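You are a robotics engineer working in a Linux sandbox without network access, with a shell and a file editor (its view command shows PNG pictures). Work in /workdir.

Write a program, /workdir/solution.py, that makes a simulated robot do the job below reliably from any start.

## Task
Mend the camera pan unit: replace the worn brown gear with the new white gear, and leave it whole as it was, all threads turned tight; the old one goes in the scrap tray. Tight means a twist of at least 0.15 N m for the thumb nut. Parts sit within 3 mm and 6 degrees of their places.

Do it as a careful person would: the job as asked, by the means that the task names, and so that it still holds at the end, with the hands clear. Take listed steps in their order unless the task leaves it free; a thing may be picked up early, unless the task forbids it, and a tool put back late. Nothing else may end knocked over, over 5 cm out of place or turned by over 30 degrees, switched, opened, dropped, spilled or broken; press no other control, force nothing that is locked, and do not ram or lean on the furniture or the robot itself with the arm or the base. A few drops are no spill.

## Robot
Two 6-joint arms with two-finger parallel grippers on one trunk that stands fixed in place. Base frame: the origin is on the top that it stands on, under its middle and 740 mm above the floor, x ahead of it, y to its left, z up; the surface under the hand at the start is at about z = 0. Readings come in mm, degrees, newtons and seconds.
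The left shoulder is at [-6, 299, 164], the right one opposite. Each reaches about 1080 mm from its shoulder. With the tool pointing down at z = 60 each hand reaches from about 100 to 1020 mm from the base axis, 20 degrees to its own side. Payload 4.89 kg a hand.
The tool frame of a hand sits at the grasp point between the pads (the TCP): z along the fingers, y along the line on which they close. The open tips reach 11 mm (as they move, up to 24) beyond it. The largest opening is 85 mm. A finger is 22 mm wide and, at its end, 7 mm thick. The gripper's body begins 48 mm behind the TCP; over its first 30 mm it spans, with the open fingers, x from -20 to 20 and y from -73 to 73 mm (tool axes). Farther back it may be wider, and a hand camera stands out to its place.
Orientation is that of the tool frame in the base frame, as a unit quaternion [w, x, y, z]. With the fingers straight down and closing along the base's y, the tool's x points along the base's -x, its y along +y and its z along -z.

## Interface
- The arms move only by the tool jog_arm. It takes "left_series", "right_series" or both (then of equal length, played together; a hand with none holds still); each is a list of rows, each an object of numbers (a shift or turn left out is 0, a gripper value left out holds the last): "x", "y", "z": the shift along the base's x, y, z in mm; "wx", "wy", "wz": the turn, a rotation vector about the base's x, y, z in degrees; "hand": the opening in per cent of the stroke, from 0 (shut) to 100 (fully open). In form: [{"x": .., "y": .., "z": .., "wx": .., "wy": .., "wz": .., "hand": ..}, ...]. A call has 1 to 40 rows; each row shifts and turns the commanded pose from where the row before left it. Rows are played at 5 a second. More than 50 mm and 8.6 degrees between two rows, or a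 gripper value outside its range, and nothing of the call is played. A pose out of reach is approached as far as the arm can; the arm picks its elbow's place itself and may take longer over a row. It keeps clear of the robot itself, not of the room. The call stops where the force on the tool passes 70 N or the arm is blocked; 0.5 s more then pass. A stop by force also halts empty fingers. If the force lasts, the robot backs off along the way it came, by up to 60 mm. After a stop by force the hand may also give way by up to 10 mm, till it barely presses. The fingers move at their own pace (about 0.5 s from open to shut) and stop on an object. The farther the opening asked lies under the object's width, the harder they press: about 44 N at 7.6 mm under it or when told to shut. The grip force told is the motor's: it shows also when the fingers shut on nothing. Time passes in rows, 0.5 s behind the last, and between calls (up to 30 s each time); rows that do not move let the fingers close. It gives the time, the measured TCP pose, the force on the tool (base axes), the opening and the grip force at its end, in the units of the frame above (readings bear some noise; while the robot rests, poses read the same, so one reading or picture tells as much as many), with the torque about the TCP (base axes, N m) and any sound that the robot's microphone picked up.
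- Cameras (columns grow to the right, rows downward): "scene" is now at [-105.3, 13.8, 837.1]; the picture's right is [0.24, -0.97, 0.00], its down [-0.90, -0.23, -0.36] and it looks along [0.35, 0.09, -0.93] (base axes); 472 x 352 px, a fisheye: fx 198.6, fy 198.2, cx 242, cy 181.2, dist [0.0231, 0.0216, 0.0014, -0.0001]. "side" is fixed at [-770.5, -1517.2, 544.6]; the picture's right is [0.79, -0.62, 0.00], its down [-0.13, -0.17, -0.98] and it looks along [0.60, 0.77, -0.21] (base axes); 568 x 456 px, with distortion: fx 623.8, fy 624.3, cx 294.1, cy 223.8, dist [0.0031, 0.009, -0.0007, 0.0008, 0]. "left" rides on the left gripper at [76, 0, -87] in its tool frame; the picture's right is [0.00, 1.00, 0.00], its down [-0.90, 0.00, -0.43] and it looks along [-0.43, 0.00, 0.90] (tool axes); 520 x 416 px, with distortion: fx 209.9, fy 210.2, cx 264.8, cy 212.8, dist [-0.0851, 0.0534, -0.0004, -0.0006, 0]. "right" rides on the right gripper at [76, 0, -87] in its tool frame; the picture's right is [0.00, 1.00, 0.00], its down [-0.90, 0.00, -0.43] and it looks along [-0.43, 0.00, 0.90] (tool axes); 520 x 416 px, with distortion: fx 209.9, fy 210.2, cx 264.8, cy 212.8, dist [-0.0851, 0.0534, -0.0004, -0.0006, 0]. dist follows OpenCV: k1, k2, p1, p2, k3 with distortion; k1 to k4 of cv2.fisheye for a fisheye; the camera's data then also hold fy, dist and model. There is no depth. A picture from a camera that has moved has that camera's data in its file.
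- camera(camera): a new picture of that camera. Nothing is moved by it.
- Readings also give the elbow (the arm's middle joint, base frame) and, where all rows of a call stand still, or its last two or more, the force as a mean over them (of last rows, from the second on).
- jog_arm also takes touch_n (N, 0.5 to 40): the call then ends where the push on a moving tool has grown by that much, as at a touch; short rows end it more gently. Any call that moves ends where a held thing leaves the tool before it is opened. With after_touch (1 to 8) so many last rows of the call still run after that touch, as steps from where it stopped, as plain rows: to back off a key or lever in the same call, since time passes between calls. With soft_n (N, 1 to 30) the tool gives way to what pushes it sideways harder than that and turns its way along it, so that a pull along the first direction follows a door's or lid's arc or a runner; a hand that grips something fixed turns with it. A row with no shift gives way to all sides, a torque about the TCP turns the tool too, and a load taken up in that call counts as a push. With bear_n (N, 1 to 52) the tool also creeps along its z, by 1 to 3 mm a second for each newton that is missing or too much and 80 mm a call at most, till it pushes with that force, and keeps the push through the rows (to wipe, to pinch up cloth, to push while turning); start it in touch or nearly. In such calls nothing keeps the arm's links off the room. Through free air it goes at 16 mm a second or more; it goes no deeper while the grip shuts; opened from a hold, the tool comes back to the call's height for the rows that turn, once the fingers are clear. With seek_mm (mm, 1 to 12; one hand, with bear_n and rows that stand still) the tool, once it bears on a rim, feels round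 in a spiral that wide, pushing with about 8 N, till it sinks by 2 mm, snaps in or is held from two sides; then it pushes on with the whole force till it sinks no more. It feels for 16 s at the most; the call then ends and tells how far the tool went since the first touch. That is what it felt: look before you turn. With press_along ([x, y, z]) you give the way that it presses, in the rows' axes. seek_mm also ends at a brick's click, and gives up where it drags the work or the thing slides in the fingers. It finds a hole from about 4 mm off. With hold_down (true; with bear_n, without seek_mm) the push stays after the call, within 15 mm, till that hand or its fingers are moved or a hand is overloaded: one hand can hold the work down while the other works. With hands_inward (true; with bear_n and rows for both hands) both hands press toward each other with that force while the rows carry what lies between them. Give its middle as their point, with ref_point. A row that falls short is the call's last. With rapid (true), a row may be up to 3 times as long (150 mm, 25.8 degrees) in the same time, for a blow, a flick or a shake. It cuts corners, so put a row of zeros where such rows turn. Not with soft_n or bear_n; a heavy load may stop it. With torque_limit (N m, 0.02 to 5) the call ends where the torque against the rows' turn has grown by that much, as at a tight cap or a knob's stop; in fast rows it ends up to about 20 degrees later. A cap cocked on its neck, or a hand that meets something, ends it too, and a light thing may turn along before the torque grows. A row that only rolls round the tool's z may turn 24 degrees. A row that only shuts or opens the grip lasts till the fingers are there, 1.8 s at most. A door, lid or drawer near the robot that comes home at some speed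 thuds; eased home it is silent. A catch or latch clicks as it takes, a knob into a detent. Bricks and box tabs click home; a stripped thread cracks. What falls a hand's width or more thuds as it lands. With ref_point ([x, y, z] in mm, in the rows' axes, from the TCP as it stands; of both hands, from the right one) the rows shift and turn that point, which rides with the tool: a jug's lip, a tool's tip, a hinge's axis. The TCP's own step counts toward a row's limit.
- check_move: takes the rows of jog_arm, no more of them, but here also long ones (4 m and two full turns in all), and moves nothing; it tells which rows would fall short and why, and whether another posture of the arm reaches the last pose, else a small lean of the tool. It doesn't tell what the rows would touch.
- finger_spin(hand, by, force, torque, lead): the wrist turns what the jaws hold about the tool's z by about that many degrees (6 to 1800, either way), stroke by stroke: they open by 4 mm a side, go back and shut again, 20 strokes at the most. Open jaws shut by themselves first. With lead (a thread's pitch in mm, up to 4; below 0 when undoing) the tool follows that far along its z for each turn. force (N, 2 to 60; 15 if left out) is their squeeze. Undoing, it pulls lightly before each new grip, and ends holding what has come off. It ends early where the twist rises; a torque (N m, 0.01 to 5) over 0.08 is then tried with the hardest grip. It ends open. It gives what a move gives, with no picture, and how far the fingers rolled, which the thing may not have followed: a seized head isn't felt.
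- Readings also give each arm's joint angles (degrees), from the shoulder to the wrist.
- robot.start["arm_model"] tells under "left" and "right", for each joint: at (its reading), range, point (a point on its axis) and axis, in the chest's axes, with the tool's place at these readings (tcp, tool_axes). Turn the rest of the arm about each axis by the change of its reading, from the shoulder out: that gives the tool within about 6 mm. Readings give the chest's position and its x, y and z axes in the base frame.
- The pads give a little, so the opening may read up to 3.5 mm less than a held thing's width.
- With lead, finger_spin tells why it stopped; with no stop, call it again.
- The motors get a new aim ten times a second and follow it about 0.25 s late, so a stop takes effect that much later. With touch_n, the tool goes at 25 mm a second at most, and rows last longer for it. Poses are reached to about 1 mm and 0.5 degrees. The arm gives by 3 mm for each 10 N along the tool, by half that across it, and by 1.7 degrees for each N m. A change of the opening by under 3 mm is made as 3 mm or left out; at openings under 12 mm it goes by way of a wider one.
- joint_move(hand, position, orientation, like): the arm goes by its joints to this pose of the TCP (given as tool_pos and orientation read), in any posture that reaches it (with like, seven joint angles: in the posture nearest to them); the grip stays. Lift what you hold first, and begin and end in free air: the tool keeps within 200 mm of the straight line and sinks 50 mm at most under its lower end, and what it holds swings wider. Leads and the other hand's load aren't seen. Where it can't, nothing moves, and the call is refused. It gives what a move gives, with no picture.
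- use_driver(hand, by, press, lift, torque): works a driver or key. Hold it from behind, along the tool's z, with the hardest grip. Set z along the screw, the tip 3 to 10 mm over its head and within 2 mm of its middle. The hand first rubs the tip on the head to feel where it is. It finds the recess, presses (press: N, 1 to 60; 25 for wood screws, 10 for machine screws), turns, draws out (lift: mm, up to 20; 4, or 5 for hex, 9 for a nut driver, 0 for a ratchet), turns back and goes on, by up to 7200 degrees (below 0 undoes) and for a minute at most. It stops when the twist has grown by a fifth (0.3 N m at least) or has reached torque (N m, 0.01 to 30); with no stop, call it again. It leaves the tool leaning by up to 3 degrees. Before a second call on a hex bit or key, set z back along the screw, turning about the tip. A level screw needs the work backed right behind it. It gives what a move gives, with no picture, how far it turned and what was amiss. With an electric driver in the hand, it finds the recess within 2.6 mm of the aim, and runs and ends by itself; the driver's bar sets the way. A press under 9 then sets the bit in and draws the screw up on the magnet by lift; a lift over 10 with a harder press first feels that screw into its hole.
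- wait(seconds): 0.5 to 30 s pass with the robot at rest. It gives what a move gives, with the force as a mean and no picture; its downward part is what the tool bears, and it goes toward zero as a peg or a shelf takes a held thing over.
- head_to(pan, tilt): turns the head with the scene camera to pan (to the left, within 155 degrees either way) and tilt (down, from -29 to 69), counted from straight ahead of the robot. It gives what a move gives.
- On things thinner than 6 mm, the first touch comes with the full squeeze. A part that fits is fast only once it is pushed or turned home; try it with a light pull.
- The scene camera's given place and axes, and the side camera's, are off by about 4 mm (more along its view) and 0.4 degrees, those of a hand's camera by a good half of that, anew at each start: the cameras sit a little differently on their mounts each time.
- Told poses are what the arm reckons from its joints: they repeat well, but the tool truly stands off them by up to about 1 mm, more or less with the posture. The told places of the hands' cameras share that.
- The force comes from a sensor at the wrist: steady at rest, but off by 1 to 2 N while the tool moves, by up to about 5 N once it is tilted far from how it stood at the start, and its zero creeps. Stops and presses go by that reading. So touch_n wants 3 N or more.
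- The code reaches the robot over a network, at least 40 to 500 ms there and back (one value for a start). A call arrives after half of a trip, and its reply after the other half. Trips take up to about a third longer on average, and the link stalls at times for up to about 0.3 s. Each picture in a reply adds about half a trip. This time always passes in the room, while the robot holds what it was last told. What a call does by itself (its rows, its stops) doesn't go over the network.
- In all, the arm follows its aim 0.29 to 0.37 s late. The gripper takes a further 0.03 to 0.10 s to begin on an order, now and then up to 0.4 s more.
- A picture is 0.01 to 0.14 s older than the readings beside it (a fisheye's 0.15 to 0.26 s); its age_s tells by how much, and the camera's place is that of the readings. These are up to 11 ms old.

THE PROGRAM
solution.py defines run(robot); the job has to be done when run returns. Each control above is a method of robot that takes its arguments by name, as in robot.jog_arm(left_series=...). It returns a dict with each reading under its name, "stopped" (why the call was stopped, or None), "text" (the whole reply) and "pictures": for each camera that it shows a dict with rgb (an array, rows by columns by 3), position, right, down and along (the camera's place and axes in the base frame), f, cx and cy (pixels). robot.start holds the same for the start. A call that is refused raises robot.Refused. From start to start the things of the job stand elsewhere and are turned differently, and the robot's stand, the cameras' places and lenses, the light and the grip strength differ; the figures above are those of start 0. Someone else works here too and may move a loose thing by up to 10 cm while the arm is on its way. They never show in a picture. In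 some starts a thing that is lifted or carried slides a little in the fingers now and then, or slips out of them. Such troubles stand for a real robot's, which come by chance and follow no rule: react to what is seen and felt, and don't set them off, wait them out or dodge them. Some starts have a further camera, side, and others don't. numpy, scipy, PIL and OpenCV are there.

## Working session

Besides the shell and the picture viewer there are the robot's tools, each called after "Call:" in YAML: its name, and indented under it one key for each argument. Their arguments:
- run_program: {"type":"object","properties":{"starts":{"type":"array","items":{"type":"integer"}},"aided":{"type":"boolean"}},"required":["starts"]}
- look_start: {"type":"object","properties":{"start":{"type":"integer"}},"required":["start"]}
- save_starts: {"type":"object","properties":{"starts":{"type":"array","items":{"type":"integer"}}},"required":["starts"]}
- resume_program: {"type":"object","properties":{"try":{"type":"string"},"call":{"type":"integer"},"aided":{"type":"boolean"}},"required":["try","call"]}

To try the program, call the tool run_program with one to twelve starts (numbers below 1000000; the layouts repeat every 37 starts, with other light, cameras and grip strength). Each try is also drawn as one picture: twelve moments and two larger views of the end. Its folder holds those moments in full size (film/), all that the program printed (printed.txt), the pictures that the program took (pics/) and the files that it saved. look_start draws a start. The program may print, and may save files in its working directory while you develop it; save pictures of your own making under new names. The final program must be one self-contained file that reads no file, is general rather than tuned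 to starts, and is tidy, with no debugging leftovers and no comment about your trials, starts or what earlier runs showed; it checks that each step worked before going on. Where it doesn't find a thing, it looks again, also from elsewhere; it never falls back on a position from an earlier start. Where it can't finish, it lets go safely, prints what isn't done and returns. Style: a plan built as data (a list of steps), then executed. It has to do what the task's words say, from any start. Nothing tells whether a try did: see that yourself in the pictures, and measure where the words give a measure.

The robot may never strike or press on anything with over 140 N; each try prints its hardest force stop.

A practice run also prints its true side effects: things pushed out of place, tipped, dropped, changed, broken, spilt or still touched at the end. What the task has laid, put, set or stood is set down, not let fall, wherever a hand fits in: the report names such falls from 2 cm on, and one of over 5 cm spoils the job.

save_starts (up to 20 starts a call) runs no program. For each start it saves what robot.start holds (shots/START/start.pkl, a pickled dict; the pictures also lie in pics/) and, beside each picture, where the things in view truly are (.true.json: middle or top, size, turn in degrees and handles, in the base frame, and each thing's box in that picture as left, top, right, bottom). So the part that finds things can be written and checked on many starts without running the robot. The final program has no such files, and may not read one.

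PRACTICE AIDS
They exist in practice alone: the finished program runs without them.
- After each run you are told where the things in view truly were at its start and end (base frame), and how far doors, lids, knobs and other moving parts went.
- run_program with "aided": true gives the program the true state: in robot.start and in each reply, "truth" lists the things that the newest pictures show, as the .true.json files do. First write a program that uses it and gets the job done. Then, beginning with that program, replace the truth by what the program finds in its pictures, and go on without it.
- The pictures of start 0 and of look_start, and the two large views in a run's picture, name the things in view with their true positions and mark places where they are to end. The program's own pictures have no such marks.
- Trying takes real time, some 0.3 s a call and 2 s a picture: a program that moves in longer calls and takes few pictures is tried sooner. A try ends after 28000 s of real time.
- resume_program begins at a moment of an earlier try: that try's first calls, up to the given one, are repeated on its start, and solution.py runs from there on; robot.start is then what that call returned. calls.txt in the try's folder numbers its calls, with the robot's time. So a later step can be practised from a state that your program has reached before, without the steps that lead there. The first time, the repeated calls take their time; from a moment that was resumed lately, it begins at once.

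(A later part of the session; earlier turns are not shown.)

```bash
cd /workdir && cat mk.sh && wc -l src/* && cat src/a_head.py src/b_arm.py
```

```text
#!/bin/bash
cd /workdir
P="src/a_head.py src/b_arm.py src/c_view.py src/d_find.py src/e_hand.py src/f_job.py"
if [ "$1" = final ]; then cat $P > solution.py; else cat $P src/dev.py src/z_dev.py $1 > solution.py; fi
cat $P > whole.py
python3 -c "import ast;ast.parse(open('solution.py').read())" && wc -l solution.py
   45 src/a_head.py
  129 src/b_arm.py
  194 src/c_view.py
  264 src/d_find.py
   55 src/dev.py
  225 src/e_hand.py
  269 src/f_job.py
   26 src/x_base.py
   37 src/x_end.py
   53 src/x_lift.py
   79 src/x_plate.py
   26 src/x_spin.py
   55 src/x_survey.py
   64 src/z_dev.py
 1521 total
"""Mend the camera pan unit: swap the worn brown gear for the new white one.

Lengths are in mm and angles in degrees, in the robot's base frame. The unit's own frame has
u along its row of axles (from the motor towards the output shaft) and v to the left of that.
"""
import functools
import itertools
from dataclasses import dataclass, replace

import cv2
import numpy as np
from scipy import ndimage
from scipy.optimize import least_squares
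from scipy.spatial.transform import Rotation


class Trouble(Exception):
    """A step did not work out."""


class OutOfReach(Trouble):
    """This arm has no free pose for what was asked of it."""


def wrap(angle):
    return (angle + 180.0) % 360.0 - 180.0


def along(angle):
    return np.stack([np.cos(np.radians(angle)), np.sin(np.radians(angle))], -1)


def turned(points, angle):
    """Plane points turned about the origin."""
    points = np.asarray(points, float)
    return points[..., :1] * along(angle) + points[..., 1:2] * along(angle + 90.0)


def unit(vectors):
    return vectors / np.maximum(np.linalg.norm(vectors, axis=-1, keepdims=True), 1e-9)


def at_height(xy, z):
    xy = np.asarray(xy, float)[..., :2]
    return np.concatenate([xy, np.broadcast_to(z, xy.shape[:-1])[..., None]], -1)


# ------------------------------------------------------------------------------------------ arms

def tool_axes(yaw):
    """Fingers straight down, closing across `yaw`; the hand camera is on the side opposite to `yaw`."""
    return Rotation.from_euler("z", yaw, degrees=True).as_matrix() @ np.diag([-1.0, 1.0, -1.0])


class Arm:
    """One arm, with the fingers always pointing down, so that a pose is a point and a yaw."""

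    WRIST_OFFSET = 134.0
    TWIST_LIMIT = 168.0
    STROKE = 85.0

    def __init__(self, robot, side):
        self.robot, self.side = robot, side
        self.sign = 1.0 if side == "left" else -1.0
        self.base = np.array(robot.start["arm_model"][side]["point"][0][:2])
        self.aim, self.aim_axes = np.zeros(3), np.eye(3)
        self.read(robot.start, trust=1.0)

    def read(self, reply, trust):
        w, x, y, z = reply[self.side + "_orientation"]
        self.pos = np.array(reply[self.side + "_tool_pos"], float)
        self.axes = Rotation.from_quat([x, y, z, w]).as_matrix()
        self.force = np.array(reply[self.side + "_wrist_force"], float)
        self.width = reply[self.side + "_grip_width"]
        self.stopped, self.text = reply["stopped"], reply["text"]
        self.rebase(trust)

    def rebase(self, trust):
        """Draw the reckoned commanded pose, from which all rows count, towards the measured one."""
        drift = Rotation.from_matrix(self.axes @ self.aim_axes.T).as_rotvec()
        self.aim = self.aim + trust * (self.pos - self.aim)
        self.aim_axes = Rotation.from_rotvec(trust * drift).as_matrix() @ self.aim_axes

    @property
    def yaw(self):
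        return np.degrees(np.arctan2(-self.axes[1, 0], -self.axes[0, 0]))

    def radius(self, point):
        return np.linalg.norm(np.asarray(point)[..., :2] - self.base, axis=-1)

    def spans(self, point):
        return (self.radius(point) > 245.0) & (self.radius(point) < 885.0)

    def heading(self, point):
        """The way the arm points when the tool is at `point`."""
        dx, dy = np.moveaxis(np.asarray(point)[..., :2] - self.base, -1, 0)
        aside = np.arcsin(self.WRIST_OFFSET / np.maximum(np.hypot(dx, dy), self.WRIST_OFFSET))
        return np.degrees(np.arctan2(dy, dx) + self.sign * aside)

    def twist(self, point, yaw):
        return wrap(yaw - self.heading(point))

    def rows_to(self, point, yaw, step):
        """Rows along a straight line, with the wrist turning the way round that it is free to."""
        twists = self.twist(self.aim, self.yaw), self.twist(point, yaw)
        for count in itertools.count(1):
            path = np.linspace(self.aim, point, count + 1)
            yaws = np.unwrap(self.heading(path), period=360) + np.linspace(*twists, count + 1)
            if np.linalg.norm(path[1] - path[0]) <= step and np.abs(np.diff(yaws)).max() <= 7.5:
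                break
        axes = [self.aim_axes] + [tool_axes(a) for a in yaws[1:]]
        return [np.r_[path[i + 1] - path[i], Rotation.from_matrix(axes[i + 1] @ axes[i].T).as_rotvec(degrees=True)]
                for i in range(count)]

    def series(self, rows, opening=None):
        extra = {} if opening is None else {"hand": 100.0 * opening / self.STROKE}
        return {self.side + "_series": [dict(zip(("x", "y", "z", "wx", "wy", "wz"), map(float, row)), **extra)
                                        for row in rows]}

    def play(self, rows, opening=None, **options):
        """Play rows of six numbers; tells whether they ran to their end."""
        for first in range(0, len(rows), 40):
            batch = rows[first:first + 40]
            reply = self.robot.jog_arm(**self.series(batch, opening), **options)
            for row in batch:
                self.aim = self.aim + row[:3]
                self.aim_axes = Rotation.from_rotvec(row[3:], degrees=True).as_matrix() @ self.aim_axes
            upset = reply["stopped"] or "bear_n" in options or "out of reach" in reply["text"]
            self.read(reply, trust=1.0 if upset else 0.2)
            if self.stopped:
                return False
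        return True

    def move(self, point, yaw, opening=None, step=45.0, within=2.0, **options):
        """Go to a pose and correct what is left of the way; tells whether the tool got there."""
        for _ in range(4):
            if not self.play(self.rows_to(np.asarray(point, float), yaw, step), opening, **options):
                return False
            left = max(np.linalg.norm(self.pos - point), 1.5 * abs(wrap(self.yaw - yaw)))
            if left < within:
                break
            self.rebase(0.6)
        return left < 3.0

    def lift_to(self, z, **options):
        """Go straight up or down; tells whether nothing stopped it."""
        step = options.pop("step", 45.0)
        count = max(int(np.ceil(abs(z - self.aim[2]) / step)), 1)
        return self.play([np.array([0, 0, (z - self.aim[2]) / count, 0, 0, 0])] * count, **options)

    def set_opening(self, opening):
        self.play([np.zeros(6)], opening)

    def press(self, force, rows=2, **options):
        self.play([np.zeros(6)] * rows, bear_n=force, **options)

    def spin(self, **options):
        self.read(self.robot.finger_spin(hand=self.side, **options), trust=1.0)

    def reaches(self, poses):
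        """Whether the tool can pass through these (point, yaw) poses, by the robot's own reckoning."""
        rows, last, last_twist = [], self.aim, self.twist(self.aim, self.yaw)
        for point, yaw in poses:
            twist = self.twist(point, yaw)
            turn = wrap(self.heading(point) - self.heading(last)) + twist - last_twist
            rows.append(np.r_[point - last, 0.0, 0.0, turn])
            last, last_twist = point, twist
        return "fall short" not in self.robot.check_move(**self.series(rows))["text"]

    def rest(self, twist=0.0):
        """Fold up over the arm's own base, out of the way of the other arm and of the head camera."""
        heading = -60.0 * self.sign
        point = at_height(self.base + turned([240.0, -self.sign * self.WRIST_OFFSET], heading), 680.0)
        return self.move(point, heading + twist)
```

```bash
cd /workdir && cat src/c_view.py src/d_find.py
```

```text
# -------------------------------------------------------------------------------------- pictures

@dataclass(frozen=True)
class Pose:
    """Where an upright thing stands: its axis, its turn and the height of its foot."""
    x: float
    y: float
    yaw: float = 0.0
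    z: float = 0.0

    @property
    def xy(self):
        return np.array([self.x, self.y])

    def place(self, points):
        points = np.asarray(points, float)
        return at_height(turned(points[..., :2], self.yaw) + self.xy, points[..., 2] + self.z)

    def local(self, points):
        return turned(np.asarray(points, float)[..., :2] - self.xy, -self.yaw)


# Colours as log(red / green) and log(blue / green), counted from the colour of the mat.
PALETTE = [("mat", 0.0, 0.0), ("mat", -0.3, -0.3), ("grey", 0.72, 0.25), ("blue", -0.4, 1.05), ("red", 2.1, -0.25),
           ("brown", 1.0, -0.25), ("brown", 1.3, -0.8), ("brown", 1.7, -1.15), ("brass", 1.1, -2.2)]


class View:
    """A picture with its camera: `axes` has the picture's right, down and line of sight as rows."""

    def __init__(self, picture):
        self.lens = picture
        self.rgb = picture["rgb"].astype(np.float32)
        self.position = np.array(picture["position"], float)
        self.axes = np.array([picture["right"], picture["down"], picture["along"]], float)
        self.zoom = np.ones(3)

    def colours(self):
        """An image for each named colour: one where the picture has it."""
        red, green, blue = np.moveaxis(np.log(cv2.GaussianBlur(self.rgb, (0, 0), 0.8) + 10), -1, 0)
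        tone = np.stack([red - green, blue - green, green], -1)
        greenish = (tone[..., 0] < -0.25) & (np.abs(tone[..., 1] + 0.45) < 0.42) & (green > 3.4)
        if greenish.sum() < 500:
            raise Trouble("the mat is not in the picture")
        mat = np.median(tone[greenish], axis=0)
        hue, light = (tone[..., :2] - mat[:2]) * 0.72 / (0.05 - mat[0]), green - mat[2]
        nearest = np.argmin([np.linalg.norm(hue - shade, axis=-1) for _, *shade in PALETTE], axis=0)
        names = np.array([name for name, *_ in PALETTE])
        masks = {name: (names == name)[nearest] for name in names}
        masks["light"], masks["dark"] = masks["grey"] & (light > -0.3), (masks["grey"] | masks["brown"]) & (light < -0.3)
        return {name: mask.astype(np.float32) for name, mask in masks.items()}

    def rays(self, points):
        return (points - self.position) @ self.axes.T * self.zoom

    def on_plane(self, rays, z):
        way = rays / self.zoom @ self.axes
        return self.position + way * ((z - self.position[2]) / way[..., 2])[..., None]

    def pixels(self, points):
        lens, k = self.lens, self.lens["dist"]
        ray = self.rays(points)
        x, y = np.moveaxis(ray[..., :2] / np.maximum(ray[..., 2:], 1e-3), -1, 0)
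        r2 = np.minimum(x * x + y * y, 1e4)
        if lens["model"] == "fisheye":
            angle = np.arctan(np.sqrt(r2))
            gain = angle * np.polyval([*k[::-1], 1.0], angle ** 2) / np.maximum(np.sqrt(r2), 1e-9)
            x, y = x * gain, y * gain
        else:
            gain = 1 + r2 * (k[0] + r2 * (k[1] + r2 * k[4]))
            x, y = (x * gain + 2 * k[2] * x * y + k[3] * (r2 + 2 * x * x),
                    y * gain + 2 * k[3] * x * y + k[2] * (r2 + 2 * y * y))
        return np.stack([lens["f"] * x + lens["cx"], lens["fy"] * y + lens["cy"]], -1)

    def sample(self, points, image=None):
        """What the picture (or an image laid over it) shows at these points; NaN outside it."""
        image = self.rgb if image is None else image
        pixels = np.clip(self.pixels(points), -9, 9999).astype(np.float32).reshape(len(points), -1, 2)
        values = cv2.remap(image, pixels, None, cv2.INTER_LINEAR, borderValue=(np.nan,) * 4)
        return values.reshape(points.shape[:-1] + image.shape[2:])


class HandView(View):
    """A hand camera's picture, placed from the tool's pose and the camera's mount.

    A mount is seven numbers: how the camera is shifted and turned from where it is meant to sit
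    on the tool, and by how many per cent its focal length differs.
    """

    SEAT = np.array([76.0, 0.0, -87.0])
    SEAT_AXES = Rotation.from_euler("y", -25.5, degrees=True).apply([[0, 1, 0], [-1, 0, 0], [0, 0, 1]])
    MOUNT_SPREAD = np.array([1.8, 1.8, 2.4, 0.25, 0.25, 0.25, 0.5])

    def __init__(self, picture, tool_pos, mount):
        super().__init__(picture)
        self.tool_pos, self.told_axes = tool_pos, self.axes
        self.remount(mount)

    def remount(self, mount):
        self.position = self.tool_pos + self.told_axes.T @ self.SEAT_AXES @ (self.SEAT + mount[:3])
        self.axes = Rotation.from_rotvec(mount[3:6], degrees=True).as_matrix() @ self.told_axes
        self.zoom = np.array([1 + mount[6] / 100, 1 + mount[6] / 100, 1.0])


# An outline is an array of short edge pieces in a thing's own frame: x, y, z, outward nx, ny.

def rectangle(length, width, z, corner=3.0, centre=(0.0, 0.0), pitch=4.0):
    pieces = []
    for side, (half, depth) in enumerate([(width / 2, length / 2), (length / 2, width / 2)] * 2):
        span = half - corner - pitch / 2
        for t in np.linspace(-span, span, max(2, round(2 * span / pitch) + 1)):
            pieces.append([*(turned([depth, t], 90 * side) + centre), z, *along(90 * side)])
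    return np.array(pieces)


def circle(diameter, z, centre=(0.0, 0.0), count=24):
    outward = along(np.arange(count) * 360.0 / count)
    return np.c_[outward * diameter / 2 + centre, np.full(count, z), outward]


def find_edges(view, thing, pose, reach, step=0.2):
    """Where a thing's hue gives way to that of the ground: the pieces that have such an edge, and its rays.

    Only hue counts, so that neither the sheen on a dark thing nor the shadow beside a bright one is
    an edge. Where the camera sees a wall, its foot is taken.
    """
    outline = thing.outline.copy()
    outline[((pose.local(view.position) - outline[:, :2]) * outline[:, 3:]).sum(1) > 0, 2] = 0.0
    points, outward = pose.place(outline[:, :3]), at_height(turned(outline[:, 3:], pose.yaw), 0.0)
    pixel = (view.position[2] - points[:, 2].mean()) / view.lens["f"]
    margin = int(3.5 * pixel / step)
    offsets = step * np.arange(-int(reach / step) - margin, int(reach / step) + margin + 1)
    if not thing.dark:
        offsets = -offsets
    sideways = np.cross([0.0, 0.0, 1.0], outward)
    grid = (points[:, None, None] + offsets[:, None, None] * outward[:, None, None]
            + np.linspace(-2.5, 2.5, 7)[:, None] * sideways[:, None, None])
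    profile = np.nan_to_num(view.sample(grid).mean(2))
    dim, bright = (unit(np.median(unit(half), axis=(0, 1))) for half in np.array_split(profile, 2, axis=1))
    level = profile @ unit(bright - dim * (dim @ bright))
    slope = ndimage.gaussian_filter1d(level, 1.4 * pixel / step, axis=1, order=1)
    rows, peak = np.arange(len(level)), margin + slope[:, margin:-margin].argmax(1)
    before, top, after = (slope[rows, peak + i] for i in (-1, 0, 1))
    low, high = level[rows, peak - margin], level[rows, peak + margin]
    found = profile.any(2).all(1) & (top > np.maximum(before, after)) & (high > 2 + 1.5 * np.maximum(low, 0))
    shift = offsets[peak] + (offsets[1] - offsets[0]) * 0.5 * (before - after) / np.minimum(before - 2 * top + after, -1e-9)
    return outline[found], view.rays(points + shift[:, None] * outward)[found]


def misfit(view, pieces, rays, pose):
    """How far outside its piece of the outline each found edge lies."""
    seen = pose.local(view.on_plane(rays, pieces[:, 2] + pose.z))
    return ((seen - pieces[:, :2]) * pieces[:, 3:]).sum(1)


def fit_outline(view, thing, pose, reach=4.0):
    """Refine a pose on a picture's edges; also gives the share of the outline that was confirmed."""
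    guess = np.array([pose.x, pose.y, pose.yaw, 0.0])
    for reach in (reach, 2.5, 2.0):
        pieces, rays = find_edges(view, thing, Pose(*guess[:3], pose.z), reach)
        start = guess.copy()

        def errors(p):
            held = (p - [*start[:3], 0.0]) * [0.02, 0.02, 0.02 if thing.period else 100.0, 0.5]
            return np.r_[misfit(view, pieces, rays, Pose(*p[:3], pose.z)) - p[3], held]

        solution = least_squares(errors, guess, loss="cauchy", f_scale=reach / 6)
        guess = solution.x
    return Pose(*guess[:3], pose.z), (np.abs(solution.fun[:-4]) < 0.7).sum() / len(thing.outline)


def fit_mount(views, thing, pose):
    """The camera mount that makes pictures from several sides agree on a thing's outline, and its pose."""
    poses = [fit_outline(view, thing, pose, 6.0)[0] for view in views]
    guess = np.r_[np.zeros(7), pose.x, pose.y, pose.yaw, 0.0]
    for reach in (2.5, 2.0):
        edges = [find_edges(view, thing, seen, reach) for view, seen in zip(views, poses)]

        def errors(p):
            for view in views:
                view.remount(p[:7])
            misfits = [misfit(view, *found, Pose(*p[7:10])) - p[10] for view, found in zip(views, edges)]
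            return np.concatenate([0.5 * p[:7] / HandView.MOUNT_SPREAD, [0.3 * p[10]], *misfits])

        for loss in ("soft_l1", "cauchy"):
            guess = least_squares(errors, guess, loss=loss, f_scale=0.3).x
        typical_error = np.median(np.abs(errors(guess)))
        poses = [Pose(*guess[7:10])] * len(views)
    if typical_error > 0.5:
        raise Trouble("the pictures of the unit do not agree with each other")
    return guess[:7], poses[0]


# ------------------------------------------------------------------------- the things of the job

@dataclass(frozen=True)
class Box:
    """A rectangle in a thing's own frame, or the band of width `band` around it."""
    length: float
    width: float
    u: float = 0.0
    v: float = 0.0
    band: float = 0.0

    @property
    def reach(self):
        return np.hypot(abs(self.u) + self.length / 2, abs(self.v) + self.width / 2) + self.band

    @property
    def discs(self):
        """A row of (u, v, radius) that covers it."""
        ends = (self.length - self.width / 2) / 2
        return [(self.u + u, self.v, 0.6 * self.width) for u in np.linspace(-ends, ends, 2 + int(ends / 13))]

    def distance(self, points):
        beyond = np.abs(points - [self.u, self.v]) - [self.length / 2, self.width / 2]
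        return np.linalg.norm(np.maximum(beyond, 0), axis=-1)

    def covers(self, points):
        distance = self.distance(points)
        return (distance > 0) & (distance <= self.band) if self.band else distance == 0


@dataclass(frozen=True)
class Disc:
    """A disc in a thing's own frame, or the band of width `band` around it."""
    diameter: float
    u: float = 0.0
    v: float = 0.0
    band: float = 0.0

    @property
    def reach(self):
        return np.hypot(self.u, self.v) + self.diameter / 2 + self.band

    @property
    def discs(self):
        return [(self.u, self.v, self.diameter / 2)]

    def distance(self, points):
        return np.maximum(np.linalg.norm(points - [self.u, self.v], axis=-1) - self.diameter / 2, 0)

    covers = Box.covers


@dataclass(frozen=True, eq=False)
class Thing:
    """The room that a thing takes up and how it looks, in its own frame."""
    name: str
    blocks: list            # (area, top)
    pattern: list           # (colours, height, area, weight): how it is told from other things
    period: float           # the turn after which it looks the same again; 0 if it is round
    outline: object         # its sharp edges, by which it is measured

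    @property
    def height(self):
        return max(top for _, top in self.blocks)

    @property
    def dark(self):
        return self is UNIT


@dataclass(frozen=True, eq=False)
class Part(Thing):
    """A part of the unit, which sits on a pin: an axle, a stud or the output shaft."""
    u: float                # where its pin stands along the unit
    pin: float              # height of the pin's tip
    rest: float             # height of its foot when it lies loosely on the pin
    seat: float             # height of its foot when it is home
    grip: float             # height of the TCP above its foot
    width: float            # what the fingers read when they hold it
    opening: float          # the opening with which they come and go
    turns: tuple            # yaws of the hand against the unit at which there is room for the fingers
    fit: str = "loose"      # or "thread" or "snap"


GROUND = "mat blue red"     # the colours of the mat and of the trays


def tray(name, colour):
    rims = [Box(140, 4, v=v) for v in (-58, 58)] + [Box(4, 120, u=u) for u in (-68, 68)]
    pattern = [(colour, 12, Box(140, 120), 1.0), (colour, 12, Box(146, 126, band=16), -0.7),
               ("mat", 0, Box(156, 136, band=20), 0.3)]
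    return Thing(name, [(rim, 18) for rim in rims], pattern, 180, None)


def round_part(name, colours, diameter, face, height, **placing):
    """A part that shows a disc of one colour at the height `face`."""
    around = Disc(diameter + 5, band=6)
    pattern = [(colours, face, Disc(diameter - 3), 1.0), (colours, face, around, -1.0), (GROUND, face, around, 0.5)]
    return Part(name, [(Disc(diameter), height)], pattern, 0, circle(diameter + 1, face), **placing)


def gear(name, colours, diameter, u, seat, height=22, grip=33, width=12):
    return round_part(name, colours, diameter, 5, height, u=u, pin=83, rest=seat, seat=seat, grip=grip, width=width,
                      opening=30, turns=ACROSS)


def nut(name, u):
    return round_part(name, "light", 22, 18, 18, u=u, pin=96, rest=89.5, seat=83, grip=29.6, width=21.8, opening=34,
                      turns=tuple(range(0, 360, 30)), fit="thread")


def housing_outline():
    """The housing's top edges, less those that the plate or the study camera's lens may hide."""
    pieces = rectangle(188, 78, 44, corner=1, pitch=3)
    u, v = pieces[:, :2].T
    return pieces[(np.abs(v) > 27) & ~((u > 20) & (u < 75) & (v < 0))]


ACROSS = (0, 20, -20, 40, -40, 180, 160, -160, 140, -140)
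LEAFLET_LEAN = 0.49
TRAY_FLOOR = 4.0

UNIT = Thing("pan unit", [(Box(190, 80), 44), (Box(170, 16), 96)],
             [("mat", 44, Box(190, 80), -1.0), ("mat", 30, Box(200, 90, band=15), 1.0),
              ("dark", 44, Box(186, 10, v=33), 0.5), ("dark", 44, Box(186, 10, v=-33), 0.5)],
             360, housing_outline())
WHOLE_UNIT = UNIT.pattern + [("light", 84, Box(180, 36), 1.0), ("light", 144, Box(40, 30, u=33), 0.3)]
SPARES_TRAY, SCRAP_TRAY = tray("spares tray", "blue"), tray("scrap tray", "red")
LEAFLET = Thing("leaflet", [(Box(440, 220, v=98 + LEAFLET_LEAN * (top - 45)), top) for top in range(45, 271, 45)],
                [("mat", 0, Box(420, 90, v=50), -1.0), ("mat", 0, Box(420, 30, v=-20), 1.0),
                 ("light", 0, Box(420, 24, v=16), 0.5), ("light", 180, Box(420, 24, v=180 * LEAFLET_LEAN), 0.5),
                 ("mat", 0, Box(24, 60, u=228, v=30), 0.3), ("mat", 0, Box(24, 60, u=-228, v=30), 0.3)],
                360, None)
ROBOT = Thing("robot", [(Box(150, 60, u=-5), 100), (Disc(116), 55), (Disc(44, u=-20), 900),
                        (Disc(160, u=60, v=420), 230), (Disc(160, u=60, v=-420), 230)], [], 360, None)

WORN_GEAR = gear("worn brown gear", "brown", 40, u=-27, seat=46)
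NEW_GEAR = gear("new white gear", "light", 40, u=-27, seat=46)
BLUE_GEAR = gear("blue gear", "blue", 44, u=2, seat=54)
BRASS_GEAR = gear("brass output gear", "brass", 48, u=33, seat=62, height=50, grip=45, width=14)
SPACER = round_part("spacer", "brown red", 13, 9, 9, u=-27, pin=83, rest=68, seat=68, grip=25.5, width=13,
                    opening=28, turns=ACROSS)
MOTOR_NUT, OUTPUT_NUT = nut("thumb nut at the motor end", -78), nut("thumb nut at the output end", 78)
PLATE = Part("bearing plate", [(Box(184, 40), 6)],
             [("light", 6, Box(180, 36), 1.0), ("light", 6, Box(188, 44, band=8), -0.7),
              (GROUND, 6, Box(188, 44, band=8), 0.5),
              ("light", 6, Disc(9, u=33), -0.2), ("light", 6, Disc(9, u=-33, v=8), 0.2)],
             360, rectangle(184, 40, 6, corner=2, pitch=3),
             u=0, pin=112, rest=78, seat=78, grip=24, width=40, opening=55, turns=(0, 180))
STUDY_CAMERA = Part("study camera", [(Box(46, 46, v=-6), 43)],
                    [("light", 43, Box(42, 30), 1.0), ("light", 43, Box(48, 36, band=6), -0.7),
                     ("dark", 32, Box(16, 8, v=-23), 0.4)],
                    360, rectangle(43, 31, 42, corner=5, pitch=3),
                    u=33, pin=112, rest=111, seat=101, grip=38, width=44, opening=64, turns=(90, -90), fit="snap")


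# -------------------------------------------------------------------------------- finding things

class Chart:
    """A square grid on the bench, on which pictures are laid out as seen from above."""

    def __init__(self, centre, half, pitch):
        self.pitch = pitch
        steps = pitch * np.arange(-np.ceil(half / pitch), np.ceil(half / pitch) + 1)
        self.points = np.stack(np.meshgrid(steps + centre[0], steps + centre[1], indexing="ij"), -1)

    def layer(self, views, colours, z):
        """How much of these colours the views show at height z; for the mat, whether any view does."""
        seen = np.array([v.sample(at_height(self.points, z), sum(v.colours[c] for c in colours.split()))
                         for v in views])
        if colours == "mat":
            return np.nan_to_num(seen).max(0)
        return np.nansum(seen, 0) / np.maximum(np.isfinite(seen).sum(0), 1)

    def value(self, layer, points):
        cells = (np.asarray(points)[..., :2] - self.points[0, 0]) / self.pitch
        return ndimage.map_coordinates(layer, np.moveaxis(cells, -1, 0), order=1)

    def match(self, views, pattern, yaws, floor=0.0, allowed=1.0):
        """The pose at which a pattern fits best, and its score, which is one for a perfect fit."""
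        layers = [self.layer(views, colours, floor + z).astype(np.float32) for colours, z, _, _ in pattern]
        stencil = Chart((0, 0), max(area.reach for _, _, area, _ in pattern), self.pitch).points
        best = None, -np.inf
        for yaw in yaws:
            score = 0.0
            for layer, (_, _, area, weight) in zip(layers, pattern):
                kernel = area.covers(turned(stencil, -yaw)).astype(np.float32)
                score += weight * cv2.filter2D(layer, -1, kernel / kernel.sum(), borderType=cv2.BORDER_CONSTANT)
            score = cv2.GaussianBlur(score, (0, 0), 0.7) * allowed / sum(max(weight, 0) for *_, weight in pattern)
            if score.max() > best[1]:
                best = Pose(*self.points[np.unravel_index(score.argmax(), score.shape)], yaw, floor), score.max()
        return best


def colour_share(view, colours, area, z, pose):
    """How much of an area, at height z of a thing at this pose, shows these colours."""
    points = Chart((0, 0), area.reach, 1.0).points
    points = pose.place(at_height(points[area.covers(points)], z))
    return np.nan_to_num(view.sample(points, sum(view.colours[c] for c in colours.split()))).mean()


class Bench:
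    """What is known of where things are."""

    def __init__(self):
        self.poses = {ROBOT: Pose(0.0, 0.0)}
        self.seated = {STUDY_CAMERA, MOTOR_NUT, OUTPUT_NUT, PLATE, SPACER, BRASS_GEAR, BLUE_GEAR, WORN_GEAR}
        self.fallen_on_pin = set()
        self.chart = Chart((120, 0), 640, 5)
        self.bare = None

    def survey(self, views):
        """Find the large things, and how far each spot of the mat is from anything that is not mat."""
        mat = ndimage.median_filter(self.chart.layer(views, "mat", 0.0), 3) > 0.5
        self.bare = ndimage.distance_transform_edt(mat) * self.chart.pitch
        amid_mat = np.minimum(ndimage.uniform_filter(mat.astype(float), 45) / 0.5, 1.0)
        for thing, pattern, step, allowed in [(UNIT, WHOLE_UNIT, 6, amid_mat), (LEAFLET, LEAFLET.pattern, 4, 1.0),
                                              (SPARES_TRAY, SPARES_TRAY.pattern, 10, 1.0),
                                              (SCRAP_TRAY, SCRAP_TRAY.pattern, 10, 1.0)]:
            self.poses[thing], score = self.chart.match(views, pattern, np.arange(0, thing.period, step), 0.0, allowed)
            if score < 0.5:
                raise Trouble(f"the {thing.name} is not to be seen")
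        self.poses[NEW_GEAR] = replace(self.poses[SPARES_TRAY], z=TRAY_FLOOR)

    def seat(self, part):
        unit = self.poses[UNIT]
        return Pose(*(unit.xy + part.u * along(unit.yaw)), unit.yaw, part.seat)

    def place_of(self, thing):
        return self.seat(thing) if thing in self.seated else self.poses[thing]

    def lose(self, part, pose):
        """Note where a part left the fingers; above its pin it may well have landed on that."""
        self.poses[part] = pose
        if np.linalg.norm(pose.xy - self.seat(part).xy) < 10:
            self.fallen_on_pin.add(part)

    def room(self, discs, ignore=()):
        """The gap that upright discs (x, y, radius, bottom) leave to everything: the least in each row."""
        gap = np.full(discs.shape[:-2], np.inf)
        for thing in (self.poses.keys() | self.seated) - set(ignore):
            pose = self.place_of(thing)
            points = pose.local(discs)
            for area, top in thing.blocks:
                gaps = np.maximum(area.distance(points) - discs[..., 2], discs[..., 3] - pose.z - top)
                gap = np.minimum(gap, gaps.min(-1))
        return gap

    def recognise(self, view, thing, pose):
        """Where a picture shows a thing: first where it is expected, then all around. None if nowhere."""
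        reach = max(area.reach for _, _, area, _ in thing.pattern)
        wide = np.arange(-90, 91, 4) if thing is UNIT else np.arange(0, max(thing.period, 1), 5)
        for radius, turns, enough in [(12, [0.0], 0.7), (170, wide, 0.6)]:
            chart = Chart(pose.xy, radius + reach, 1.0 if reach < 40 else 2.5)
            allowed = np.linalg.norm(chart.points - pose.xy, axis=-1) < radius
            for other, place in self.poses.items():
                if other is not thing and isinstance(thing, Part) and other not in (SPARES_TRAY, SCRAP_TRAY):
                    allowed &= other.blocks[0][0].distance(place.local(chart.points)) > 0
            seen, score = chart.match([view], thing.pattern, pose.yaw + np.array(turns), pose.z, allowed)
            if score > enough:
                return seen
        return None
```

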